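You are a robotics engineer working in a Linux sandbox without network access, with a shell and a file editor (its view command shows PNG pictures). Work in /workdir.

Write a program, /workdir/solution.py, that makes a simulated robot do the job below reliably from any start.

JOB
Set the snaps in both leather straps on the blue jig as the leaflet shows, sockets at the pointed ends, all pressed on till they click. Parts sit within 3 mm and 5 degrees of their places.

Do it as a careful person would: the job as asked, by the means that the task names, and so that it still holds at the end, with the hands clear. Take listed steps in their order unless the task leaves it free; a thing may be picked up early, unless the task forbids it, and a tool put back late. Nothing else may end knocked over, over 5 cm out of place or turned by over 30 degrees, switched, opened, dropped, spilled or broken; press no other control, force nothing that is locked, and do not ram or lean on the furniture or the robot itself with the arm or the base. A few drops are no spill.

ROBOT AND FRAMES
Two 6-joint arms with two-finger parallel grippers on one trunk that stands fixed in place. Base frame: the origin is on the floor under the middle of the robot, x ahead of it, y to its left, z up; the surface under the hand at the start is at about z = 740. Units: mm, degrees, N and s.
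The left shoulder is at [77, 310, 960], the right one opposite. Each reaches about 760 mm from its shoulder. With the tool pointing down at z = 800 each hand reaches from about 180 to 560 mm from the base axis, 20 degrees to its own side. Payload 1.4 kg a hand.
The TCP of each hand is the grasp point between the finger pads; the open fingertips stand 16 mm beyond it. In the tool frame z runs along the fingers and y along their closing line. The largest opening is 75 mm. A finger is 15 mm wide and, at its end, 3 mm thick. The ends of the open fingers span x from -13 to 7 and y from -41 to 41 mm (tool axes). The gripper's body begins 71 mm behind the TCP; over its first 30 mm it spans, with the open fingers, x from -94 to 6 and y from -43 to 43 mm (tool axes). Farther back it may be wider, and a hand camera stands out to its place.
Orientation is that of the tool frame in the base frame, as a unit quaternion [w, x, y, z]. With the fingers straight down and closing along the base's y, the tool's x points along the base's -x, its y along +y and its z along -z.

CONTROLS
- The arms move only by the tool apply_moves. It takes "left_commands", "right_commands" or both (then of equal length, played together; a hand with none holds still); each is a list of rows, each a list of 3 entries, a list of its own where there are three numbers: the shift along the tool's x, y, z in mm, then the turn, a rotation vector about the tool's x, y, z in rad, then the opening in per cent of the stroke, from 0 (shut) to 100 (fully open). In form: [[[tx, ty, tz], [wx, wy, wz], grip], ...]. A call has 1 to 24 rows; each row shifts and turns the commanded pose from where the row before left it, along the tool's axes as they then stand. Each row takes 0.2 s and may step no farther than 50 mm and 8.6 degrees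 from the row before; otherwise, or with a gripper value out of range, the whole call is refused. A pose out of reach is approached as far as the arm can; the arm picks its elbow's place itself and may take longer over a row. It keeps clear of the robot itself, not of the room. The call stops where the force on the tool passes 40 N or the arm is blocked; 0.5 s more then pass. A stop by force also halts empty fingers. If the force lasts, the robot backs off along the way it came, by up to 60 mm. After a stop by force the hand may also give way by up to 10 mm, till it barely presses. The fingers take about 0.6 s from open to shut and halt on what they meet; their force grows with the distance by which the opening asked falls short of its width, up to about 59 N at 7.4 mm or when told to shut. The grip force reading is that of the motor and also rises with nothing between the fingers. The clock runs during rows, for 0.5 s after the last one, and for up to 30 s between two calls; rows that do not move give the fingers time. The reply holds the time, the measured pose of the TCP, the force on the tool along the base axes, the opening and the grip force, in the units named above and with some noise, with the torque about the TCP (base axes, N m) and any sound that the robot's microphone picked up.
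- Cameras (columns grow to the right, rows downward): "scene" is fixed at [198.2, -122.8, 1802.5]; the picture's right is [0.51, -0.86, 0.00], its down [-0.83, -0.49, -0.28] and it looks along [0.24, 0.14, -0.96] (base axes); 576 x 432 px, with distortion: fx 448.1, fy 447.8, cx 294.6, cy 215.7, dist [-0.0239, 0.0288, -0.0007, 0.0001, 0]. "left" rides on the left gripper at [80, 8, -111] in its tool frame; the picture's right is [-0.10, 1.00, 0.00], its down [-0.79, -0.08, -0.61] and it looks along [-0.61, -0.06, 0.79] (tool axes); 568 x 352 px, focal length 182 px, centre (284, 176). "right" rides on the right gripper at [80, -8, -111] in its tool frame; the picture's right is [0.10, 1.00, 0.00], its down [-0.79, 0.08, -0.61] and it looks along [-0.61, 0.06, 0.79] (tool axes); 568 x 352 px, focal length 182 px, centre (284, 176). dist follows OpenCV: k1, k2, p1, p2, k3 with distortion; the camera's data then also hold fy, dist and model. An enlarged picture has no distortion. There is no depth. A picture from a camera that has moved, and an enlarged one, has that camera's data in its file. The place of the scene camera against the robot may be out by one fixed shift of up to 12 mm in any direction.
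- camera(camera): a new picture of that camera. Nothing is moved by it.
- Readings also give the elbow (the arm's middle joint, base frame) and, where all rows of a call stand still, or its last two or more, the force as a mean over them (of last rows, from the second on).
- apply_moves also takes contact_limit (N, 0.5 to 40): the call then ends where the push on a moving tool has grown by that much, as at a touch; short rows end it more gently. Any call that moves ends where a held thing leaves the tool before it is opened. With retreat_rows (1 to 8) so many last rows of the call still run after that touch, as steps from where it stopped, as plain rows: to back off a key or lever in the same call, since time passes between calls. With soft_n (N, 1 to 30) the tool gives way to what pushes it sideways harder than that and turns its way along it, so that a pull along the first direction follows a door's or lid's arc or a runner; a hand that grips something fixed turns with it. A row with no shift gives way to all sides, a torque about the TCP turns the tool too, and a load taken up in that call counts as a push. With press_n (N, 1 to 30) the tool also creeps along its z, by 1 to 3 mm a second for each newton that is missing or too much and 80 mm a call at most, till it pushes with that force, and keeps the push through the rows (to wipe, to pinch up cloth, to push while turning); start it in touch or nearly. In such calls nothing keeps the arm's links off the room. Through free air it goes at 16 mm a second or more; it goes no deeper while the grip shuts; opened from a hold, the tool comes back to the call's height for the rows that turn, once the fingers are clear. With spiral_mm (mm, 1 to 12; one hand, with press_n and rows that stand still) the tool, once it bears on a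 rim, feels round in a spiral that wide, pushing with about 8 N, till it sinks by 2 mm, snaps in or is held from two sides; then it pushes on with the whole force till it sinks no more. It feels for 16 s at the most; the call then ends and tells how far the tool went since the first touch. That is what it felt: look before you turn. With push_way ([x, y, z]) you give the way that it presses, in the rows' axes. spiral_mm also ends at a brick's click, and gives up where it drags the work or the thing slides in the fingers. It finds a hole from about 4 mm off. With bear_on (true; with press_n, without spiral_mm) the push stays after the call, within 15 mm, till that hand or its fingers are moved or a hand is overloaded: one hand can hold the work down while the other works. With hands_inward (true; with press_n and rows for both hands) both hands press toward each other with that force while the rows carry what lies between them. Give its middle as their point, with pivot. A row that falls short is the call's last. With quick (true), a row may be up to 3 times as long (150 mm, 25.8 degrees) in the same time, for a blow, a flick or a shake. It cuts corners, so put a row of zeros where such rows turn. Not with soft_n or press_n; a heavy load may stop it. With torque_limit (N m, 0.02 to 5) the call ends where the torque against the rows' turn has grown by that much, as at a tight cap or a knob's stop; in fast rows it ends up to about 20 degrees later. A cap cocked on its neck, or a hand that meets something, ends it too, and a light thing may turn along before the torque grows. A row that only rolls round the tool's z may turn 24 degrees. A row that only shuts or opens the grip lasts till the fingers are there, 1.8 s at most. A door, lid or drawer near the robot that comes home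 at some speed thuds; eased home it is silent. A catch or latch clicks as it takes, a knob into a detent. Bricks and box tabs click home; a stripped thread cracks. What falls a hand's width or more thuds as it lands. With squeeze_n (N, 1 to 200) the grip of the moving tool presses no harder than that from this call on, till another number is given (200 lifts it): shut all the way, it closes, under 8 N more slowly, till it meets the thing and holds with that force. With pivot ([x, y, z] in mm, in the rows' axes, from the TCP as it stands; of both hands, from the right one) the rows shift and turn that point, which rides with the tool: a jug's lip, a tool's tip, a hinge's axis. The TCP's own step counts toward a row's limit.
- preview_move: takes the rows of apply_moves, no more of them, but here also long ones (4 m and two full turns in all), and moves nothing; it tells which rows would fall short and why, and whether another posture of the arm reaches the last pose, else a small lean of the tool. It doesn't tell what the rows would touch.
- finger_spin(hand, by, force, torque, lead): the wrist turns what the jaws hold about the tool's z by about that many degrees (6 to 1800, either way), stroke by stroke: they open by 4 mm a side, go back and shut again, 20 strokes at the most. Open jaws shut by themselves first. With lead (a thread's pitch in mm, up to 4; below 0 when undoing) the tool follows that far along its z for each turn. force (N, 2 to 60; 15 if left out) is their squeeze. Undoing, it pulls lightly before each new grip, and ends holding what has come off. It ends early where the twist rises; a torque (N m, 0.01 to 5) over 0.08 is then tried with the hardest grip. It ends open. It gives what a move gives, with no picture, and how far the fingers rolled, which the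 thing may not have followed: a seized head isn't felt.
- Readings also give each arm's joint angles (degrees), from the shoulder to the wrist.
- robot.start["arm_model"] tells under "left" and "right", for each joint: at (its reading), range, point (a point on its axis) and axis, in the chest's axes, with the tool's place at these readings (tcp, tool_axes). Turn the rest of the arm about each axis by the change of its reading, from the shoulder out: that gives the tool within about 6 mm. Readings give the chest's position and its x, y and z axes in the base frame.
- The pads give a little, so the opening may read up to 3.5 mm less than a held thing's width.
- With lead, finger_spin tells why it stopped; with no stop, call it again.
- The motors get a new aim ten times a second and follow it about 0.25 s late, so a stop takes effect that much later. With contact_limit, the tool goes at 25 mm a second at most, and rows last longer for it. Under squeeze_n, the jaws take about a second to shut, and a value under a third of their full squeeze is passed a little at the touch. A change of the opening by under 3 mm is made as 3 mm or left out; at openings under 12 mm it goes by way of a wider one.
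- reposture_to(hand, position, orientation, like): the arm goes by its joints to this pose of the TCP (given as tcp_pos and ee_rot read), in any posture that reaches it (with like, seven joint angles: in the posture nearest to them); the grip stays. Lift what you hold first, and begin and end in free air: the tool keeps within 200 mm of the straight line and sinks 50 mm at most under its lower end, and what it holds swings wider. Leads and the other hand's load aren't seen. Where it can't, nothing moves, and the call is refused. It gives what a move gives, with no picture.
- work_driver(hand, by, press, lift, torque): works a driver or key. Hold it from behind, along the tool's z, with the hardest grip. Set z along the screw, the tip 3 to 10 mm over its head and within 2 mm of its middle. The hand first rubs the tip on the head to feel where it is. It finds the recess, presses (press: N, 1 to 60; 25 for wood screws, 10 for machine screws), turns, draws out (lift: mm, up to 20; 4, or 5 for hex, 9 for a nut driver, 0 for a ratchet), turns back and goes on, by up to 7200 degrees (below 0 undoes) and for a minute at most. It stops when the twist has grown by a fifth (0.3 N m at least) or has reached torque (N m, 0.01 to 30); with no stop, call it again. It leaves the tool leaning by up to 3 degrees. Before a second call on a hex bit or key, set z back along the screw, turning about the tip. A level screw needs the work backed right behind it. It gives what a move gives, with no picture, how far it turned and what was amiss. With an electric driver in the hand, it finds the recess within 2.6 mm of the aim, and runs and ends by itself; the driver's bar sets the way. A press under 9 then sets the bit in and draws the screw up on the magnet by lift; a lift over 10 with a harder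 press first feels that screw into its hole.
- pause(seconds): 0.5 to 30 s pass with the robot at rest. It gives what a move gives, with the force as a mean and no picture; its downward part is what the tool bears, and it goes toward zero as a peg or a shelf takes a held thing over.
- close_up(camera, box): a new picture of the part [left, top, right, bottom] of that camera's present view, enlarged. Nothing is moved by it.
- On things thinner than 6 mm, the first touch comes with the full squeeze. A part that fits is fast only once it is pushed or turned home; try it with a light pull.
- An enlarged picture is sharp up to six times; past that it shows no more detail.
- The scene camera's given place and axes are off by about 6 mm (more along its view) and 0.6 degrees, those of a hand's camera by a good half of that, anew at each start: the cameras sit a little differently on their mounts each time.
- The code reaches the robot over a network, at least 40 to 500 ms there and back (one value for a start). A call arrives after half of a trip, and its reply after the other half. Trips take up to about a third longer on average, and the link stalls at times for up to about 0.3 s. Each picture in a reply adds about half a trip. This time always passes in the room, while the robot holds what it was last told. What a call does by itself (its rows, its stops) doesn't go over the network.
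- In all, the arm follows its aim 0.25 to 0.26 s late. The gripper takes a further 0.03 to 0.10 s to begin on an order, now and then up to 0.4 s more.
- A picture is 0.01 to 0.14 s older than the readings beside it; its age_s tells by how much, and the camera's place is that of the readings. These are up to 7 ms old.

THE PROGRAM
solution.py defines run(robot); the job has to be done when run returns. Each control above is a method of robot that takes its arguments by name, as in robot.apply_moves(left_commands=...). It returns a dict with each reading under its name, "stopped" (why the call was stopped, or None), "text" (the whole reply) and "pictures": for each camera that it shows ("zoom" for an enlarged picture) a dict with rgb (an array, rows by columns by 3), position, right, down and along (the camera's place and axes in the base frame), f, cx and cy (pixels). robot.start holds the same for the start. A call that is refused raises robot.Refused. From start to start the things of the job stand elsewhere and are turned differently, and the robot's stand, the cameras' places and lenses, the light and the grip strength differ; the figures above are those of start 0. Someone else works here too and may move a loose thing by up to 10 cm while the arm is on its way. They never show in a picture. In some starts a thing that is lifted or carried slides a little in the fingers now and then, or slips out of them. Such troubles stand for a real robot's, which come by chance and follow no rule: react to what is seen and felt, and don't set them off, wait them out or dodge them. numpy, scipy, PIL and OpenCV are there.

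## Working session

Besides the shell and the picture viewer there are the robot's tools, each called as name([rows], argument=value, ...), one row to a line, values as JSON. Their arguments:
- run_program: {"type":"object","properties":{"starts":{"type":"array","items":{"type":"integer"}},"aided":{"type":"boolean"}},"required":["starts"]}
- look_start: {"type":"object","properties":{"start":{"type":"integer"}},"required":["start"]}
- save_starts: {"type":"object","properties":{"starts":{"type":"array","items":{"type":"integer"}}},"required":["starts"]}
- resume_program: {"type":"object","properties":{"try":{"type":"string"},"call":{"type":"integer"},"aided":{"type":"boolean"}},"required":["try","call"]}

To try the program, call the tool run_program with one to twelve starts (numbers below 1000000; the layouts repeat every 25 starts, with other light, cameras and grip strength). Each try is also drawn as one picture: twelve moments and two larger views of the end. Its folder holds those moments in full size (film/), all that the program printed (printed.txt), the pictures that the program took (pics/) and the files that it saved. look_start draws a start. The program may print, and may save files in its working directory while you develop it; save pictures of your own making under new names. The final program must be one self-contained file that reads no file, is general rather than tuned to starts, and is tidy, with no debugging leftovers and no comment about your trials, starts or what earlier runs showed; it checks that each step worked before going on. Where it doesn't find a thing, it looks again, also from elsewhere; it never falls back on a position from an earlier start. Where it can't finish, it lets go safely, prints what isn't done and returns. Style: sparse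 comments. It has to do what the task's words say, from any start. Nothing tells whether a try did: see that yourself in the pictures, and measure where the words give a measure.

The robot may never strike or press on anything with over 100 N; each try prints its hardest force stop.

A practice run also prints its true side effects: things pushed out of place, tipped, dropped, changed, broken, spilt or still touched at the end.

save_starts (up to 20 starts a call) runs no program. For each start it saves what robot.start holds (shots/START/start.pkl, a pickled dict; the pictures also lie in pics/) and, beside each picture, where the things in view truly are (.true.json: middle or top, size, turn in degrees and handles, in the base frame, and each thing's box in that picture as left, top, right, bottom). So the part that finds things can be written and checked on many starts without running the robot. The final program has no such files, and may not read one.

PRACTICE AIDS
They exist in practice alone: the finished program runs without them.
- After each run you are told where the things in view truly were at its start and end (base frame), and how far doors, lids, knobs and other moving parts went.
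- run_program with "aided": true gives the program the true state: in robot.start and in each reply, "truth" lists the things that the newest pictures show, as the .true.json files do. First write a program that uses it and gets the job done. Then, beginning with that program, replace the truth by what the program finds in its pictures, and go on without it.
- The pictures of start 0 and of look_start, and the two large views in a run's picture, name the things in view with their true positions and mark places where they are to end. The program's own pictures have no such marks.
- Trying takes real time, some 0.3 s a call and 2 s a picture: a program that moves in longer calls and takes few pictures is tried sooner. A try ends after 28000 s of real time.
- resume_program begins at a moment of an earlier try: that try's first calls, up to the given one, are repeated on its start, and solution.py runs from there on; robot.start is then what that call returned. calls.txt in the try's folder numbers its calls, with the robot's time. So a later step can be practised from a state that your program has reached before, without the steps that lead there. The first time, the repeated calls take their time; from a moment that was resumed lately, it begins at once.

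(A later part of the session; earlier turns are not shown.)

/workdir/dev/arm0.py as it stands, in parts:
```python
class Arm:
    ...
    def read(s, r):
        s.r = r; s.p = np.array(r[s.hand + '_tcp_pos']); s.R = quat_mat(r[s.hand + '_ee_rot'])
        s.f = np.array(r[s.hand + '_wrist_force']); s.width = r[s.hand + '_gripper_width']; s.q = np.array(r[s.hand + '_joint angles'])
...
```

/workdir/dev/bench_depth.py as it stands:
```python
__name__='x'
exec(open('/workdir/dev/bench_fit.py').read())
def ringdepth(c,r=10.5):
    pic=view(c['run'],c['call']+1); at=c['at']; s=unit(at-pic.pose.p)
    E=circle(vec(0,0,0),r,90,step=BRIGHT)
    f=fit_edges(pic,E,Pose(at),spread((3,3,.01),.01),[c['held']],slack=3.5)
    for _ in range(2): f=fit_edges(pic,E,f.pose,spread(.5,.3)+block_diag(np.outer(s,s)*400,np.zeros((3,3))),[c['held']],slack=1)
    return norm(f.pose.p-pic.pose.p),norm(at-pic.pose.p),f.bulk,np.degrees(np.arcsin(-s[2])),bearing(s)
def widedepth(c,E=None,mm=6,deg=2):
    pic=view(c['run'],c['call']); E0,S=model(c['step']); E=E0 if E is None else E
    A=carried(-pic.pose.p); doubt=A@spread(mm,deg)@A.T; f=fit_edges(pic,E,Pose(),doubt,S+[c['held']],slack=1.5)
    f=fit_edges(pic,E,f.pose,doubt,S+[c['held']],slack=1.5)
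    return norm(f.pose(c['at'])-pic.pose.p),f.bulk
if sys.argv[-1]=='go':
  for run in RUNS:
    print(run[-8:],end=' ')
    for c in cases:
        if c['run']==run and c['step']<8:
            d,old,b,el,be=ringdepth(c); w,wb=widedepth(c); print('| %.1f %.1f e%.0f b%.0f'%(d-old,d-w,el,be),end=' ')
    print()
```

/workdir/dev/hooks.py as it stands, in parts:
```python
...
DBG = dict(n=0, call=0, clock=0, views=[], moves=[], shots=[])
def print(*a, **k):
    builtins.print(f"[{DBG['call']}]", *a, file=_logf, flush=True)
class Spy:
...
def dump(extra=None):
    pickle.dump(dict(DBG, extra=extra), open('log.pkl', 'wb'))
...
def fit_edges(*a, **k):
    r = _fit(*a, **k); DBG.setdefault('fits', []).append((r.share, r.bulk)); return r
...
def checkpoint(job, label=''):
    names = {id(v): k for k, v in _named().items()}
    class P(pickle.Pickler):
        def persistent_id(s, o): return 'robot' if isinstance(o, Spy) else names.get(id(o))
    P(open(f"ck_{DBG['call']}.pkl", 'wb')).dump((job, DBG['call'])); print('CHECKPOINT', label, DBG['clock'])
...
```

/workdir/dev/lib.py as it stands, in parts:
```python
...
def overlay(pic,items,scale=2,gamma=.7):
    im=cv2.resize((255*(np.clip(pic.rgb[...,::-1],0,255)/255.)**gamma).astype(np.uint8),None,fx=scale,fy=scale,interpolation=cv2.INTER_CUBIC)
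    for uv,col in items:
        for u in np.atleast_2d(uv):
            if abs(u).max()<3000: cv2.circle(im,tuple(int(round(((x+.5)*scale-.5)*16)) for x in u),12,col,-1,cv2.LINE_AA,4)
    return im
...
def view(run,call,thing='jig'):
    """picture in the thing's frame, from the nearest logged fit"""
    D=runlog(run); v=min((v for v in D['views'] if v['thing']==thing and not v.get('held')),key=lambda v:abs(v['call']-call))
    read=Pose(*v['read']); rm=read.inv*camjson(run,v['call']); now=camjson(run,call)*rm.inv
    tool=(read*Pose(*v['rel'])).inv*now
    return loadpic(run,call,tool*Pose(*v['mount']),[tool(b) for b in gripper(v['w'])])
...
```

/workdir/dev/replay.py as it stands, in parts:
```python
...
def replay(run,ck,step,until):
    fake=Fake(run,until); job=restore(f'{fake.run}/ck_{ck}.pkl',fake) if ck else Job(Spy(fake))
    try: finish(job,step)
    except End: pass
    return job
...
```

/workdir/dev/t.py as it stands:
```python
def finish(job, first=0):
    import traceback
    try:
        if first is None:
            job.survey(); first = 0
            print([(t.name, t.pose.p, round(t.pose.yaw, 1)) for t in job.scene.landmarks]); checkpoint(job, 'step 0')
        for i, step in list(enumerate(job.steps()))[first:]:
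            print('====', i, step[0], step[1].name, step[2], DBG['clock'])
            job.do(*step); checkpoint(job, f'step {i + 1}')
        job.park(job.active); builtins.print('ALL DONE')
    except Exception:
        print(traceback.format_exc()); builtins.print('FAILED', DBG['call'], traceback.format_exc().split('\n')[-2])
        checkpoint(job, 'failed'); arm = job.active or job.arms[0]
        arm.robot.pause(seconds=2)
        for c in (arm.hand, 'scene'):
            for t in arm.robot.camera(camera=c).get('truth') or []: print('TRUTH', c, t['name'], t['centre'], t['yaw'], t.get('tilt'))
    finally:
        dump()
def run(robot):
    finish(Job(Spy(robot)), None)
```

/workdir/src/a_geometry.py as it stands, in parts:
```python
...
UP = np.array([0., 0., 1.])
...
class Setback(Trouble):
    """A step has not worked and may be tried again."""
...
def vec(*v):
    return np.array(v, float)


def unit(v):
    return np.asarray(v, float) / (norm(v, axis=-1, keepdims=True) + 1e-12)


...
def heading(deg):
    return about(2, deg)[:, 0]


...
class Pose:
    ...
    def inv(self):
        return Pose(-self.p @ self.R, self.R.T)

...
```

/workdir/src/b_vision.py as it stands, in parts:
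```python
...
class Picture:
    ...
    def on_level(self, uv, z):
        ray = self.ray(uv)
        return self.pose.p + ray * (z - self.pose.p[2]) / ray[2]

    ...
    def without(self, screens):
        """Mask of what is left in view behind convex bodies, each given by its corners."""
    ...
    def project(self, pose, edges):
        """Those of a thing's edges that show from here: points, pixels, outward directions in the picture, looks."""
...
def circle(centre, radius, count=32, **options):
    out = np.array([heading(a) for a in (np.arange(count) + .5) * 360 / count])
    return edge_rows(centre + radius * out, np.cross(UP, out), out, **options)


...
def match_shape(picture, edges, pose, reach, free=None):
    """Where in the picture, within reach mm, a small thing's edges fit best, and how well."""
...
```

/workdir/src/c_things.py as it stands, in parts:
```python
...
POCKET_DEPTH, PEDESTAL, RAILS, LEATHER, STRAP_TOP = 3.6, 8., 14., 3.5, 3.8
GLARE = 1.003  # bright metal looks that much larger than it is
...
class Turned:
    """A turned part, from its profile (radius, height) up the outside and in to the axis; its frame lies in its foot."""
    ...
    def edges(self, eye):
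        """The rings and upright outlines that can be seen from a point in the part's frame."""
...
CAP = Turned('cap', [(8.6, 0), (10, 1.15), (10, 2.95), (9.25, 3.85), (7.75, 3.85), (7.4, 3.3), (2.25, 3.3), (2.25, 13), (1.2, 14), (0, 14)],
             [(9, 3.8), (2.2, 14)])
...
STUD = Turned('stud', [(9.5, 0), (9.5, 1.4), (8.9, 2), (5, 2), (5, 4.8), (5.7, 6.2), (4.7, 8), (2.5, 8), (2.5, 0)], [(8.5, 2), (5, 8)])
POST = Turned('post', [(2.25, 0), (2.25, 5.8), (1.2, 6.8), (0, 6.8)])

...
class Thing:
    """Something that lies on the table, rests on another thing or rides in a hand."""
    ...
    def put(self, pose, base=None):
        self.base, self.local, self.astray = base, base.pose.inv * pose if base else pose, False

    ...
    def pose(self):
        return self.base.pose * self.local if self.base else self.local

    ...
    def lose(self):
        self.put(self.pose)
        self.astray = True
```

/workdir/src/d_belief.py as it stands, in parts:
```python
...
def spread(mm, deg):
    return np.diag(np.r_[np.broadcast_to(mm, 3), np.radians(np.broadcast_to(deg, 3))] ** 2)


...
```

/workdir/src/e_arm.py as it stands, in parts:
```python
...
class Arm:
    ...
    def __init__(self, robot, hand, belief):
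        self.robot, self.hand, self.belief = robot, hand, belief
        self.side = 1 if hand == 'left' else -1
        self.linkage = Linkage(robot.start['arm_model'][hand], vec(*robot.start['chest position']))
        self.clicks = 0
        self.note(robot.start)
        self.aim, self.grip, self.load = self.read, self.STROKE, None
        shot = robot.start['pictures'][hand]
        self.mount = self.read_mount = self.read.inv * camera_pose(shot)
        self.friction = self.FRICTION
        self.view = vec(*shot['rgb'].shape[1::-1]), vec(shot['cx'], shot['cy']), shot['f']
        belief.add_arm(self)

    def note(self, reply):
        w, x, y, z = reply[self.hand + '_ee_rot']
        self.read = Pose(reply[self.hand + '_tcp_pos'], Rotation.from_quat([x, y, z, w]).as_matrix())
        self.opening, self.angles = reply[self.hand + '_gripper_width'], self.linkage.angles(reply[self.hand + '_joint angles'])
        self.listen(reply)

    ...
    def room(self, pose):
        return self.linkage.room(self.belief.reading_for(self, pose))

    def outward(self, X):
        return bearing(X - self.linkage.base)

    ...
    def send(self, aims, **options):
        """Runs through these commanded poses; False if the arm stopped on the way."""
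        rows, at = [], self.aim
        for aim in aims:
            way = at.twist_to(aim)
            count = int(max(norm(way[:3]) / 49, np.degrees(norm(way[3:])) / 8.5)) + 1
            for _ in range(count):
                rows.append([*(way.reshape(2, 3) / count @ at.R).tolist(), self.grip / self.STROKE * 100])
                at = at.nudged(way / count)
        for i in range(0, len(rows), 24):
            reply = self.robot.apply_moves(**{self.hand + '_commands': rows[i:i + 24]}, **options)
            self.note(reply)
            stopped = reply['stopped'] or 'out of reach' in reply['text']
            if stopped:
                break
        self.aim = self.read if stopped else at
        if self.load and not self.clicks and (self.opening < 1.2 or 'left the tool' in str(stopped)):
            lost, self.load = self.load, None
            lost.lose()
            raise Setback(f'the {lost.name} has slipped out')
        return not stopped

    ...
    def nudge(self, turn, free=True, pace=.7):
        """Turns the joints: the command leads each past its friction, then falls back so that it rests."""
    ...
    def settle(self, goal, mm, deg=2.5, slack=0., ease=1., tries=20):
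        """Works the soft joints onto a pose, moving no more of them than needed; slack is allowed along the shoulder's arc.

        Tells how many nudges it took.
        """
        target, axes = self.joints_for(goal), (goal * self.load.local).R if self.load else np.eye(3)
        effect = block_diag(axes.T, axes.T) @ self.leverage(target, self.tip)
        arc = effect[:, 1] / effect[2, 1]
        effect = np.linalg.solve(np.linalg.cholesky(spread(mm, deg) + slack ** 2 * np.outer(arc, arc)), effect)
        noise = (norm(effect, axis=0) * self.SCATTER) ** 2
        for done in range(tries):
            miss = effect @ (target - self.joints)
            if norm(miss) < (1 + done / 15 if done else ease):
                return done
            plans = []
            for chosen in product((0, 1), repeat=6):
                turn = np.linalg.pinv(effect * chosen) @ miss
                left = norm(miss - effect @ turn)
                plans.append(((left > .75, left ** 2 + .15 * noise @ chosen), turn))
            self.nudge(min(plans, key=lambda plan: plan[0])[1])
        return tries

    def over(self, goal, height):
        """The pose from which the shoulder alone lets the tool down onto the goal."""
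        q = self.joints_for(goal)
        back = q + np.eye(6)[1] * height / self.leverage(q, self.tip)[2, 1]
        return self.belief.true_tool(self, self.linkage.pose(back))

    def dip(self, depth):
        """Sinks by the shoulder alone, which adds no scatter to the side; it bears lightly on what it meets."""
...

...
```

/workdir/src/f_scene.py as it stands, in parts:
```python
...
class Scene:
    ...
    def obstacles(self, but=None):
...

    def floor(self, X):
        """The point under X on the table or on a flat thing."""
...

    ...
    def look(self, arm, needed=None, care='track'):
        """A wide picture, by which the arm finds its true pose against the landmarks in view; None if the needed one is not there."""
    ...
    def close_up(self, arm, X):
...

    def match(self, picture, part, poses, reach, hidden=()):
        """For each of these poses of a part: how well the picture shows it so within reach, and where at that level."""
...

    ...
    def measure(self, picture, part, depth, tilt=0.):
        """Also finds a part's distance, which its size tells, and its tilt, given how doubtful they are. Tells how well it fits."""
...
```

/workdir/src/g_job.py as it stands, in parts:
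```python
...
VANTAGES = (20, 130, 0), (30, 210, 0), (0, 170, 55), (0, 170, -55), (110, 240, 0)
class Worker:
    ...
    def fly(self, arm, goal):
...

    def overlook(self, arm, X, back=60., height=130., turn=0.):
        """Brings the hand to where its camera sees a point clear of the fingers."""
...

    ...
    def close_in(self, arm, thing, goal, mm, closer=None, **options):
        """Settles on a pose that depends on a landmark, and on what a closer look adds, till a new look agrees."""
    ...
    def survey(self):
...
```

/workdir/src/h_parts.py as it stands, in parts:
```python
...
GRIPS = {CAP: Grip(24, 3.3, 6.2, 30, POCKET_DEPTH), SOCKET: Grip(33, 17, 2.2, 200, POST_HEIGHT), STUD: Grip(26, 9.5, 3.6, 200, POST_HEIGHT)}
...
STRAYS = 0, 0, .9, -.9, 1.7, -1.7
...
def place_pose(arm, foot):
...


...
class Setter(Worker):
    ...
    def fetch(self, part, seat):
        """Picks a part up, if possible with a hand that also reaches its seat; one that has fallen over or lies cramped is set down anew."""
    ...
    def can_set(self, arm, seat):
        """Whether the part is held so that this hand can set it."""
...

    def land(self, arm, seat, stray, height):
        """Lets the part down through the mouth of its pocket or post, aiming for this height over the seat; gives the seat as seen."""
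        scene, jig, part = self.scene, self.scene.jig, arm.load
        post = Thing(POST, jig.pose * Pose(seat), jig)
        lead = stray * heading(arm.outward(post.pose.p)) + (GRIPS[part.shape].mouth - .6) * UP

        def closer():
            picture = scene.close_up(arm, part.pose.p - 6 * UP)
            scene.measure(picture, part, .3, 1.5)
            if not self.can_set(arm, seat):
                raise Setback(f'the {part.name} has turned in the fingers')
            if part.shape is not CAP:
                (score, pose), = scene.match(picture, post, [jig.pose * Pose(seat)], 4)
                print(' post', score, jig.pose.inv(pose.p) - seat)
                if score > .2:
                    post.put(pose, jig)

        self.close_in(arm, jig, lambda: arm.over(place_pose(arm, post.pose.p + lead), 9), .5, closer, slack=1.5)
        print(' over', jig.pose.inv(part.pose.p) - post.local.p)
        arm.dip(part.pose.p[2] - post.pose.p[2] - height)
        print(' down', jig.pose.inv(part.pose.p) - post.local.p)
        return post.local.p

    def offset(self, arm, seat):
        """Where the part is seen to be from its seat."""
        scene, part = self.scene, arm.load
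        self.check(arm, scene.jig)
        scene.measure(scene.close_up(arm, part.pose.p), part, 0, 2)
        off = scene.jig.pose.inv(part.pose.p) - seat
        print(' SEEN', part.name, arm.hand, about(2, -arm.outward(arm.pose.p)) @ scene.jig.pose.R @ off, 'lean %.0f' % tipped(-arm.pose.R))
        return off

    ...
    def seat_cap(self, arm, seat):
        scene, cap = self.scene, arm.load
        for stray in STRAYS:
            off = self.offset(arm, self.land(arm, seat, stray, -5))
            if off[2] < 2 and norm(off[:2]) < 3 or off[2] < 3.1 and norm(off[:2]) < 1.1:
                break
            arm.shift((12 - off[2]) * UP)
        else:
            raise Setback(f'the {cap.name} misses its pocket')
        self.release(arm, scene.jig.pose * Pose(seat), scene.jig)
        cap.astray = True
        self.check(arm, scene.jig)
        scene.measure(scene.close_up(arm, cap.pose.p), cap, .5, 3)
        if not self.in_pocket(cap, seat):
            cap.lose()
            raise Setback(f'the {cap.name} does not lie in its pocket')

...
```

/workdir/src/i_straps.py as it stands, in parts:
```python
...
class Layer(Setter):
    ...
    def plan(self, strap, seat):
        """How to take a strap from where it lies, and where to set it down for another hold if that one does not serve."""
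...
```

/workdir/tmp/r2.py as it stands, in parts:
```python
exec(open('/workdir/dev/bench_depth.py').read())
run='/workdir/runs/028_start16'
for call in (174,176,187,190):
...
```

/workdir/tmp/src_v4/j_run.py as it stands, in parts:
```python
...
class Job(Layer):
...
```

View /workdir/tmp/a.png

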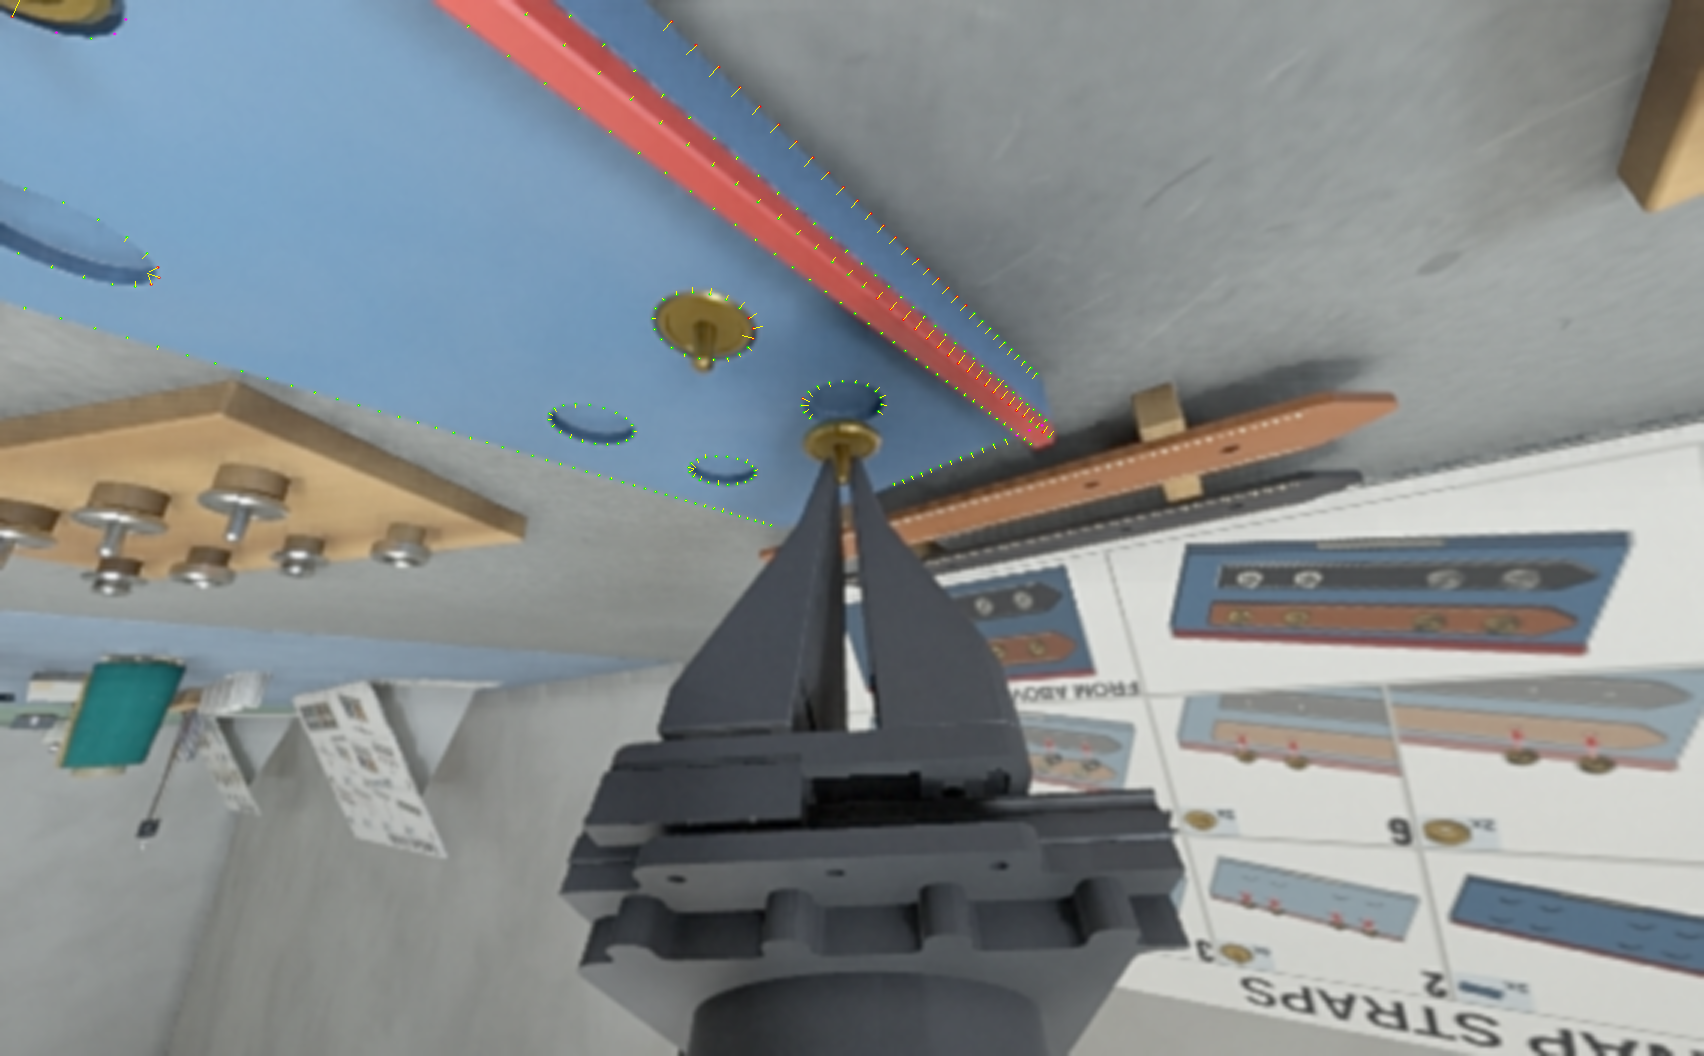

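```bash
cd /workdir && cat > tmp/r1.py <<'EOF'
exec(open('/workdir/dev/replay.py').read())
ims=[]
_m=Scene.measure
def m(self,pic,cap,*a):
    r=_m(self,pic,cap,*a)
    if DBG['call'] in (188,191): ims.append(overlay(pic,[(pic.project(self.jig.pose,self.edges(self.jig))[1],(0,255,0)),(pic.project(cap.pose,CAP.edges(cap.pose.inv(pic.pose.p)))[1][::3],(255,255,0))],3)[250:800,200:1400])
    return r
Scene.measure=m
job=replay('028_start16',156,3,191)
cv2.imwrite('/workdir/tmp/a.png',np.vstack(ims))
EOF
python3 tmp/r1.py
```

```text
(no output)
```

View /workdir/tmp/a.png

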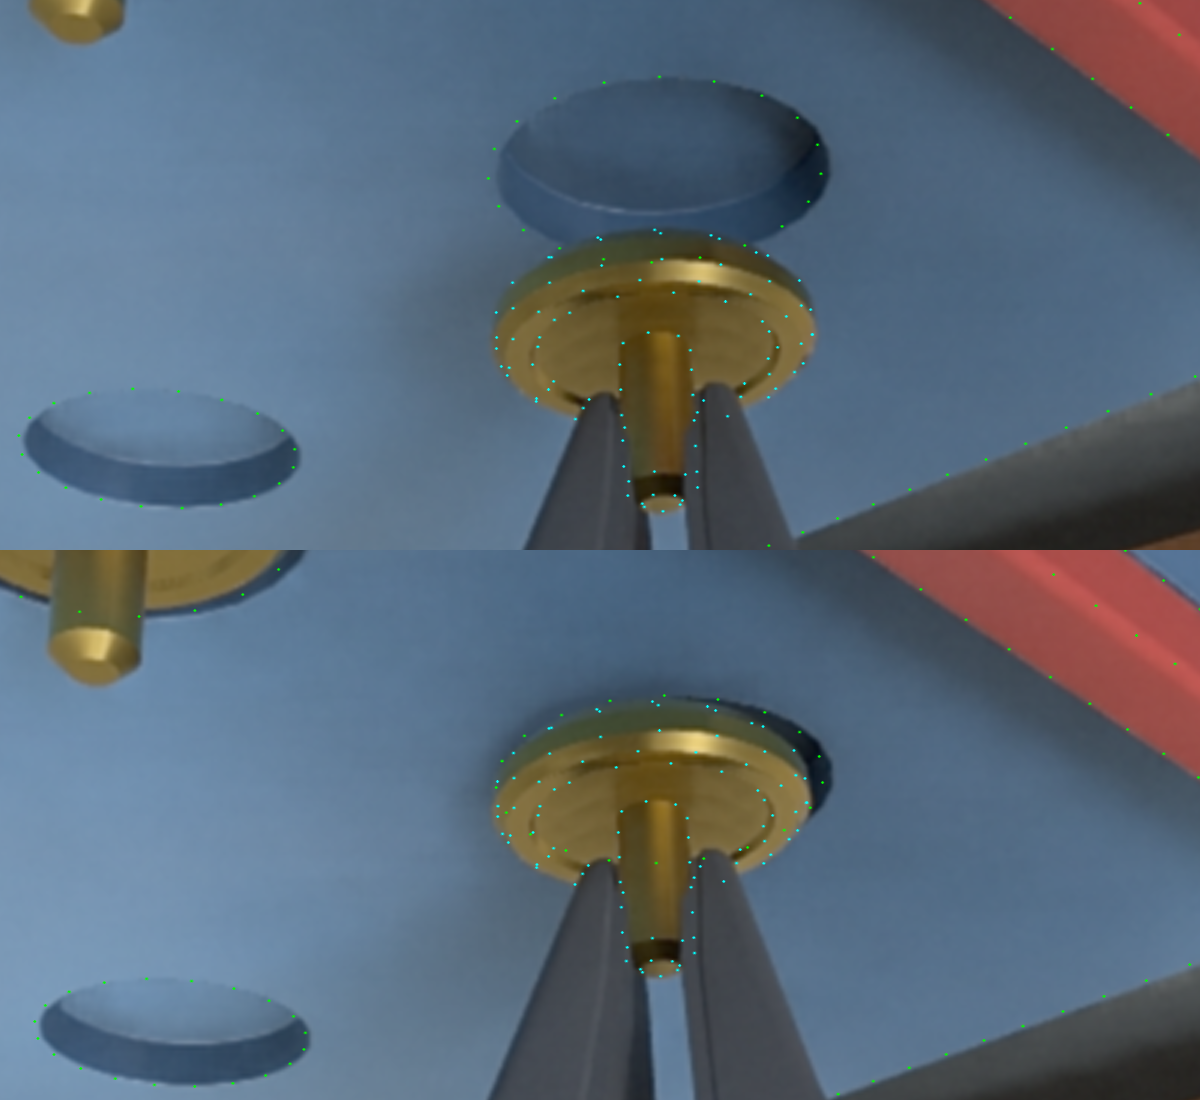

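```bash
cd /workdir && cat > tmp/r1.py <<'EOF'
exec(open('/workdir/dev/replay.py').read())
_m=Scene.measure
def m(self,pic,cap,*a):
    r=_m(self,pic,cap,*a)
    held=cap.base in self.arms
    s=unit(cap.pose.p-pic.pose.p); E=CAP.edges(cap.pose.inv(pic.pose.p)); E[:,:3]*=GLARE; p=cap.pose; x=pic.pose.R[:,0]
    for _ in range(3):
        f=fit_edges(pic,E,p,spread(.3,.2)+block_diag(np.outer(s,s)*9,np.outer(x,x)*np.radians(2)**2),slack=.6); p=f.pose
    out.append('%s%d:%.1f'%('h' if held else 'b' if cap.base is not self.jig else 'J',DBG['call'],(p.p-cap.pose.p)@s)+('(z%.1f)'%(self.jig.pose.inv(cap.pose.p)[2]+3.6) if held and a[0]==0 else ''))
    return r
Scene.measure=m
for run,ck,until in (('028_start16',None,195),('028_start4',None,335)):
    out=[]; ck=min(int(f.split('_')[-1][:-4]) for f in glob.glob(f'/workdir/runs/{run}/ck_*'))
    job=replay(run,ck,0,until); builtins.print(' '.join(out))
EOF
python3 tmp/r1.py; grep "measure" runs/028_start4/log.txt | cut -c1-100 | head -40
```

```text
b40:-0.3 h56:-0.9 h62:-0.6 h67:-0.4 h74:-0.3 h77:-0.4(z-0.0) J81:-0.2 b89:-0.4 h105:-0.5 h113:-0.5 h116:-0.3 h119:-0.4(z0.2) J123:-0.3 b131:-0.9 h146:-1.2 h149:-1.3 h152:-1.9(z-0.6) J156:0.1 b164:-1.5 h177:-2.2 h188:-2.0 h191:-1.9(z2.6) J195:-5.0
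b33:-0.3 h46:-0.7 h51:-0.6 h55:-0.3 h58:-2.2(z-0.3) J62:0.0 b69:-0.3 h84:-0.6 h90:-0.3 h93:-3.5(z-0.3) J97:0.2 b104:-0.4 h116:-0.5 h124:-0.5 h127:-3.6(z-0.5) J131:0.5 b138:-0.5 h153:-1.1 h156:-1.2(z-0.9) J160:1.0 b169:-0.4 h183:-2.9 h188:-2.3 h192:-2.3 h195:-2.4(z2.4) h199:-1.6 h202:-1.5 h205:-1.2 h208:-1.7(z2.5) J212:0.2 b220:-0.2 h237:-0.6 h241:-0.4 h244:-1.0(z-0.4) J248:0.5 b255:-0.2 h271:-0.9 h277:-0.6 h286:-0.7 h289:-1.9(z1.7) J293:0.7 b300:-0.4 h316:-1.6 h321:-1.2 h328:-1.1 h331:-1.8(z1.5) J335:0.6
[33]    measure brass cap [-0.41 -0.03  0.81] tilt -0.1 score 0.34 bulk 0.88
[36]   >> apply_moves ['stopped in row 1 (left hand): the held thing left the tool; the commanded po
[46]    measure brass cap [-0.28  0.01  0.12] tilt -0.1 score 0.41 bulk 0.87
[51]    measure brass cap [-0.04 -0.02  0.11] tilt -0.2 score 0.42 bulk 0.84
[55]    measure brass cap [-0.01  0.03  0.04] tilt -0.1 score 0.43 bulk 0.91
[58]    measure brass cap [0.07 0.   0.04] tilt -0.1 score 0.31 bulk 0.72
[62]    measure brass cap [-0.54  0.01 -0.04] tilt 0.0 score 0.37 bulk 0.88
[69]    measure brass cap [-0.45  0.37  0.5 ] tilt -0.0 score 0.33 bulk 0.81
[84]    measure brass cap [-0.12 -0.04  0.11] tilt -0.1 score 0.43 bulk 0.91
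[90]    measure brass cap [-0.01  0.02  0.07] tilt -0.1 score 0.43 bulk 0.89
[93]    measure brass cap [0.04 0.   0.01] tilt -0.1 score 0.29 bulk 0.69
[97]    measure brass cap [-0.74  0.04 -0.09] tilt 0.3 score 0.35 bulk 0.84
[104]    measure brass cap [-0.53 -0.01  0.72] tilt -0.0 score 0.32 bulk 0.86
[116]    measure brass cap [-0.09 -0.02  0.12] tilt -0.2 score 0.47 bulk 0.90
[124]    measure brass cap [-0.03  0.02  0.12] tilt -0.2 score 0.47 bulk 0.91
[127]    measure brass cap [ 0.12 -0.05  0.04] tilt -0.3 score 0.34 bulk 0.79
[131]    measure brass cap [-0.69  0.3  -0.18] tilt 0.3 score 0.35 bulk 0.80
[138]    measure brass cap [-0.88 -0.18  0.68] tilt -0.0 score 0.34 bulk 0.89
[153]    measure brass cap [-0.15 -0.03  0.24] tilt -0.5 score 0.45 bulk 0.91
[156]    measure brass cap [ 0.07 -0.    0.02] tilt 0.2 score 0.34 bulk 0.84
[160]    measure brass cap [-0.29  0.5  -0.23] tilt -0.1 score 0.35 bulk 0.77
[169]    measure nickel cap [-0.37 -0.35  0.64] tilt -0.1 score 0.36 bulk 0.88
[183]    measure nickel cap [-0.77  0.01  0.65] tilt -0.6 score 0.31 bulk 0.86
[188]    measure nickel cap [-0.22 -0.02  0.27] tilt -0.2 score 0.33 bulk 0.87
[192]    measure nickel cap [-0.22 -0.    0.32] tilt -0.4 score 0.33 bulk 0.88
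[195]    measure nickel cap [-0.09  0.05  0.15] tilt -0.2 score 0.30 bulk 0.83
[199]    measure nickel cap [-0.23 -0.02  0.18] tilt 0.2 score 0.35 bulk 0.91
[202]    measure nickel cap [-0.2  -0.02  0.19] tilt 0.1 score 0.35 bulk 0.88
[205]    measure nickel cap [-0.14  0.02  0.16] tilt 0.1 score 0.35 bulk 0.86
[208]    measure nickel cap [-0.09 -0.01  0.06] tilt 0.3 score 0.35 bulk 0.84
[212]    measure nickel cap [ 0.27 -0.24 -0.03] tilt -0.2 score 0.34 bulk 0.75
[220]    measure nickel cap [-0.06 -0.3   0.35] tilt -0.0 score 0.37 bulk 0.83
[237]    measure nickel cap [-0.08 -0.03  0.13] tilt -0.4 score 0.37 bulk 0.88
[241]    measure nickel cap [-0.01  0.02  0.1 ] tilt -0.4 score 0.38 bulk 0.86
[244]    measure nickel cap [ 0.03  0.01 -0.  ] tilt 0.2 score 0.30 bulk 0.75
[248]    measure nickel cap [ 0.3   0.1  -0.12] tilt -0.1 score 0.32 bulk 0.80
[255]    measure nickel cap [-0.14  0.33  0.34] tilt -0.0 score 0.38 bulk 0.84
[271]    measure nickel cap [-0.1  -0.01  0.09] tilt -0.1 score 0.33 bulk 0.75
[277]    measure nickel cap [-0.07 -0.01  0.08] tilt -0.1 score 0.35 bulk 0.78
[286]    measure nickel cap [-0.08  0.02  0.06] tilt 0.1 score 0.35 bulk 0.81
```

```bash
cd /workdir && cat > tmp/r3.py <<'EOF'
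exec(open('/workdir/dev/bench_depth.py').read())
MOUTH=Turned('pocket',[(10.6,3.6),(0,3.6)])
MOUTH2=Turned('pocket',[(10.6,3.6),(0,3.6)]); MOUTH2.rings=circle(3.6*UP,10.6,90)
for run in RUNS:
    print(run[-8:],end=' ')
    for c in cases:
        if c['run']==run and c['step']<8:
            pic=view(c['run'],c['call']+1); at=c['at']; seat=at-3.6*UP
            uv,score=match_shape(pic,MOUTH.edges(pic.pose.p-seat),Pose(seat),4,pic.without([c['held']]))
            X=pic.on_level(uv,seat[2]); print('| %.2f %.1f'%(score,norm(X-seat-c['old'])),end=' ')
    print()
EOF
python3 tmp/r3.py
```

```text
_start10 | 0.50 0.1 | 0.48 0.1 | 0.51 0.0 | 0.56 0.0 | 0.49 0.1 | 0.48 0.0 | 0.55 0.0 | 0.51 0.0 
_start11 | 0.50 0.0 | 0.50 0.1 | 0.58 0.1 | 0.61 0.0 | 0.59 0.0 | 0.53 0.1 | 0.52 0.1 | 0.50 0.2 
_start13 | 0.48 0.2 | 0.47 0.1 | 0.47 0.1 | 0.47 0.1 | 0.46 0.2 | 0.52 0.0 | 0.50 0.0 
_start14 | 0.49 0.1 | 0.54 0.0 | 0.61 0.0 | 0.59 0.0 | 0.40 0.1 | 0.46 0.1 | 0.55 0.0 | 0.59 0.0 
_start16 | 0.59 0.0 | 0.54 0.1 | 0.51 0.0 | 0.54 0.0 | 0.59 0.1 | 0.55 0.1 | 0.46 0.1 | 0.56 0.0 | 0.52 0.1 | 0.52 0.1 | 0.50 0.1 | 0.54 0.1 | 0.55 0.1 | 0.56 0.1 | 0.50 0.1 | 0.56 0.1 
7_start3 | 0.63 0.0 | 0.61 0.0 | 0.55 0.0 | 0.53 0.1 | 0.57 0.0 | 0.53 0.0 | 0.58 0.0 | 0.52 0.1 
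7_start4 
7_start6 | 0.63 0.0 | 0.62 0.1 | 0.55 0.1 | 0.54 0.1 | 0.57 0.0 | 0.59 0.0 | 0.49 0.1 | 0.52 0.1 
7_start8 | 0.59 0.0 | 0.58 0.0 | 0.51 0.1 | 0.52 0.1 | 0.58 0.0 | 0.58 0.0 | 0.44 0.2 | 0.57 0.0 
7_start9 | 0.53 0.0 | 0.51 0.0 | 0.47 0.1 | 0.46 0.1 | 0.47 0.1 | 0.46 0.1 | 0.48 0.0 | 0.54 0.0 
```

```bash
cd /workdir && sed -n 14,45p runs/028_start4/log.txt | cut -c1-260; grep -h ">>" runs/027_*/log.txt | sed 's/^\[[0-9]*\]//; s/[0-9.]\+/N/g' | cut -c1-200 | sort | uniq -c | sort -rn | head -20
```

```text
[35]    reg l board track True 0.98/1.00 [ 0.09  0.27 -0.01 -0.09  0.04 -0.01]
[35]    settle (1.4, 1.4, 1) 0 [-0.04  0.17 -0.98] room 54
[35]  at [ 0.21  0.26 -0.94]
[36]   >> apply_moves ['stopped in row 1 (left hand): the held thing left the tool; the commanded pose is now the measured one']
[36]  shut 3.0
[37]    reg l board track True 0.98/1.00 [-0.    0.33  0.09 -0.04 -0.01 -0.  ]
[38]  held [ 1.65 -0.13 24.91]
[42]    reg l jig seek True 0.92/0.97 [ 0.22  2.36 -3.02  0.53  0.05  0.06]
[44]    settle 1.8 2 [ 0.19 -0.39  1.78] room 54
[45]    reg l jig track True 0.91/0.96 [ 0.34  1.09 -0.48  0.21 -0.09 -0.01]
[46]    measure brass cap [-0.28  0.01  0.12] tilt -0.1 score 0.41 bulk 0.87
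[49]    settle 0.5 3 [-0.05 -0.16  0.37] room 54
[50]    reg l jig track True 0.91/0.95 [-0.39 -0.72  0.2   0.02 -0.02 -0.06]
[51]    measure brass cap [-0.04 -0.02  0.11] tilt -0.2 score 0.42 bulk 0.84
[53]    settle 0.5 2 [-0.23  0.25 -0.23] room 54
[54]    reg l jig track True 0.89/0.96 [-0.07 -0.17  0.05  0.01 -0.01  0.  ]
[55]    measure brass cap [-0.01  0.03  0.04] tilt -0.1 score 0.43 bulk 0.91
[55]    settle 0.5 0 [-0.31  0.33 -0.28] room 53
[55]  over [ 2.57 -3.56 11.63]
[56]  down [-0.5  -0.06 -0.29]
[57]    reg l jig track True 0.85/0.93 [ 0.14  0.3  -0.02  0.04  0.01  0.01]
[58]    measure brass cap [0.07 0.   0.04] tilt -0.1 score 0.31 bulk 0.72
[58]  SEEN brass cap left [-0.12  0.08 -0.32] lean 10
[61]    reg l jig track True 0.89/0.95 [ 0.3   0.29 -0.65  0.11  0.05  0.04]
[62]    measure brass cap [-0.54  0.01 -0.04] tilt 0.0 score 0.37 bulk 0.88
[62]  lies [-0.27  0.47 -0.04] 0.02705802942709636
[62] CHECKPOINT step 1 81.4
[62] ==== 1 brass cap (-43, 24, -3.6) 81.4
[62] pick brass cap left 10.000000000000012
[65]    reg l board seek True 0.99/1.00 [ 0.78 -0.93  1.24 -0.08 -0.21 -0.02]
[67]    settle 2.5 1 [-2.49  0.62 -0.16] room 52
[68]    reg l board track True 0.99/1.00 [ 0.26 -0.39  0.46 -0.02  0.04  0.  ]
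     34    >> apply_moves ['heard: snap']
      2    >> apply_moves ['stopped in row N (right hand): the arm was blocked; the commanded pose is now the measured one']
      2    >> apply_moves ["left hand out of reach, approached as far as the arm can: row N (row N: the arm would meet the robot's body; short by N mm and N degrees)"]
      1    >> apply_moves ['stopped in row N (right hand): the held thing left the tool; the commanded pose is now the measured one']
```

```bash
cd /workdir && cat > dev/ed.py <<'EOF'
def sub(path, old, new):
    path='/workdir/'+path; s=open(path).read(); assert s.count(old)==1, (path, s.count(old), old); open(path,'w').write(s.replace(old,new))
def between(path, a, b, new):
    path='/workdir/'+path; s=open(path).read(); i=s.index(a); j=s.index(b,i) if b else len(s); open(path,'w').write(s[:i]+new+s[j:])
EOF
python3 - <<'EOF'
exec(open('/workdir/dev/ed.py').read())
sub('src/e_arm.py', """        self.aim = self.read if stopped else at
        if self.load and not self.clicks and (self.opening < 1.2 or 'left the tool' in str(stopped)):
""", """        self.aim, self.blocked = self.read if stopped else at, bool(reply['stopped'])
        if self.load and 'left the tool' in str(stopped):
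            self.send([self.aim] * 3)
        if self.load and not self.clicks and self.opening < 1.2:
""")
sub('src/e_arm.py', "        self.clicks = 0\n        self.note(robot.start)", "        self.clicks, self.blocked = 0, False\n        self.note(robot.start)")
sub('src/e_arm.py', """            self.nudge(min(plans, key=lambda plan: plan[0])[1])
""", """            self.nudge(min(plans, key=lambda plan: plan[0])[1])
            if self.blocked:
                raise Setback(f'the {self.hand} hand is blocked')
""")
sub('src/c_things.py', "POST = Turned(", "MOUTH = Turned('pocket', [(10.6, POCKET_DEPTH), (0, POCKET_DEPTH)])\nPOST = Turned(")
between('src/h_parts.py', "    def land(", "    def offset(", '''    def land(self, arm, seat, stray, height):
        """Lets the part down through the mouth of its pocket or post, aiming for this height over the seat; gives the seat as seen."""
        scene, jig, part = self.scene, self.scene.jig, arm.load
        target = Thing(MOUTH if part.shape is CAP else POST, jig.pose * Pose(seat), jig)
        lead = stray * heading(arm.outward(target.pose.p)) + (GRIPS[part.shape].mouth - .6) * UP

        def closer():
            picture = scene.close_up(arm, part.pose.p - 6 * UP)
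            scene.measure(picture, part, 1.5, 1.5)
            if not self.can_set(arm, seat):
                raise Setback(f'the {part.name} has turned in the fingers')
            (score, pose), = scene.match(picture, target, [jig.pose * Pose(seat)], 4)
            print(' target', score, jig.pose.inv(pose.p) - seat)
            if score > .2:
                target.put(pose, jig)

        self.close_in(arm, jig, lambda: arm.over(place_pose(arm, target.pose.p + lead), 9), .5, closer, slack=1.5)
        print(' over', jig.pose.inv(part.pose.p) - target.local.p)
        arm.dip(part.pose.p[2] - target.pose.p[2] - height)
        print(' down', jig.pose.inv(part.pose.p) - target.local.p)
        return target.local.p

''')
sub('src/h_parts.py', """        for stray in STRAYS:
            off = self.offset(arm, self.land(arm, seat, stray, -5))
            if off[2] < 2 and norm(off[:2]) < 3 or off[2] < 3.1 and norm(off[:2]) < 1.1:""", """        for tries, stray in enumerate(STRAYS):
            off = self.offset(arm, self.land(arm, seat, stray, -5))
            if off[2] < 1.8 + .2 * tries and norm(off[:2]) < 3:""")
EOF
cat > dev/drop.py <<'EOF'
def nearest_truth(reply, name, X):
    ts = [t for t in reply.get('truth') or [] if name.split()[0] in t['name'] and name.split()[1] in t['name']]
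    return sorted(ts, key=lambda t: norm(vec(*t['centre']) - X))
def run(robot):
    import traceback
    job = Job(Spy(robot)); sc = job.scene; job.survey(); checkpoint(job, 'step 0')
    rng = np.random.default_rng(int(sc.jig.pose.p[0] * 100)); samples = []
    parts = [sc.parts[i] for i in rng.permutation(len(sc.parts))][:14]
    for k, part in enumerate(parts):
        try:
            job.fetch(part, vec(0, 0, 0)); arm = part.base
            if arm not in job.arms: continue
            obst = sc.obstacles()
            for _ in range(500):
                X = vec(rng.uniform(260, 560), rng.uniform(-300, 300), 0) if k % 3 else sc.jig.pose((rng.uniform(-120, 120), rng.uniform(-50, 50), 0))
                X = sc.floor(X); goal = place_pose(arm, X + rng.uniform(25, 60) * UP)
                if arm.room(goal) > 10 and all(norm((X - p.pose.p)[:2]) > 45 for p in sc.parts if p is not part): break
            job.fly(arm, goal)
            arm.load = None; X = part.pose.p; arm.grip = 31
            arm.send([arm.aim + vec(*rng.normal(size=2) * 25, 0) * s for s in (.5, 1, 1.5)] if k % 2 else [arm.aim])
            part.lose(); known = [p.pose.p for p in sc.parts if p is not part and p.shape is part.shape and p.metal == part.metal]
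            for vantage in (VANTAGES[0], VANTAGES[2 + k % 2]):
                ground = sc.floor(X); job.overlook(arm, ground, *vantage); sc.look(arm)
                ts = [t for t in nearest_truth(DBG['replies'][DBG['call']][2], part.name, X) if all(norm((vec(*t['centre']) - q)[:2]) > 14 for q in known)]
                if not ts: print('DROP unseen', part.name); break
                t = ts[0]; C = vec(*t['centre']); print('DROP', part.name, X, C, t.get('tilt'), t['yaw'])
                jt = [u for u in DBG['replies'][DBG['call']][2]['truth'] if 'jig' in u['name']]
                if jt: DBG['bias'] = (sc.jig.pose.p - jt[0]['centre']) * [1, 1, 0]
                C = C + DBG.get('bias', 0)
                if norm((C - X)[:2]) > 45: X = C + rng.normal(size=3) * 15; ground = sc.floor(X); job.overlook(arm, ground, *vantage); sc.look(arm)
                mid = arm.picture(2., ground); c0 = DBG['call']; near = sc.close_up(arm, sc.floor(C)); checkpoint(job, 'drop')
                samples.append(dict(ck=DBG['call'], part=sc.parts.index(part), arm=job.arms.index(arm), around=ground, C=C, tilt=t.get('tilt'), yaw=t['yaw'],
                                    pics=[(c, p.pose.p, p.pose.R) for c, p in ((c0, mid), (c0 + 1, near))]))
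            if ts: part.put(Pose(sc.floor(C)))
        except Exception:
            print(traceback.format_exc())
    dump(samples)
EOF
./mk.sh dev/drop.py
```

```text
(no output)
```

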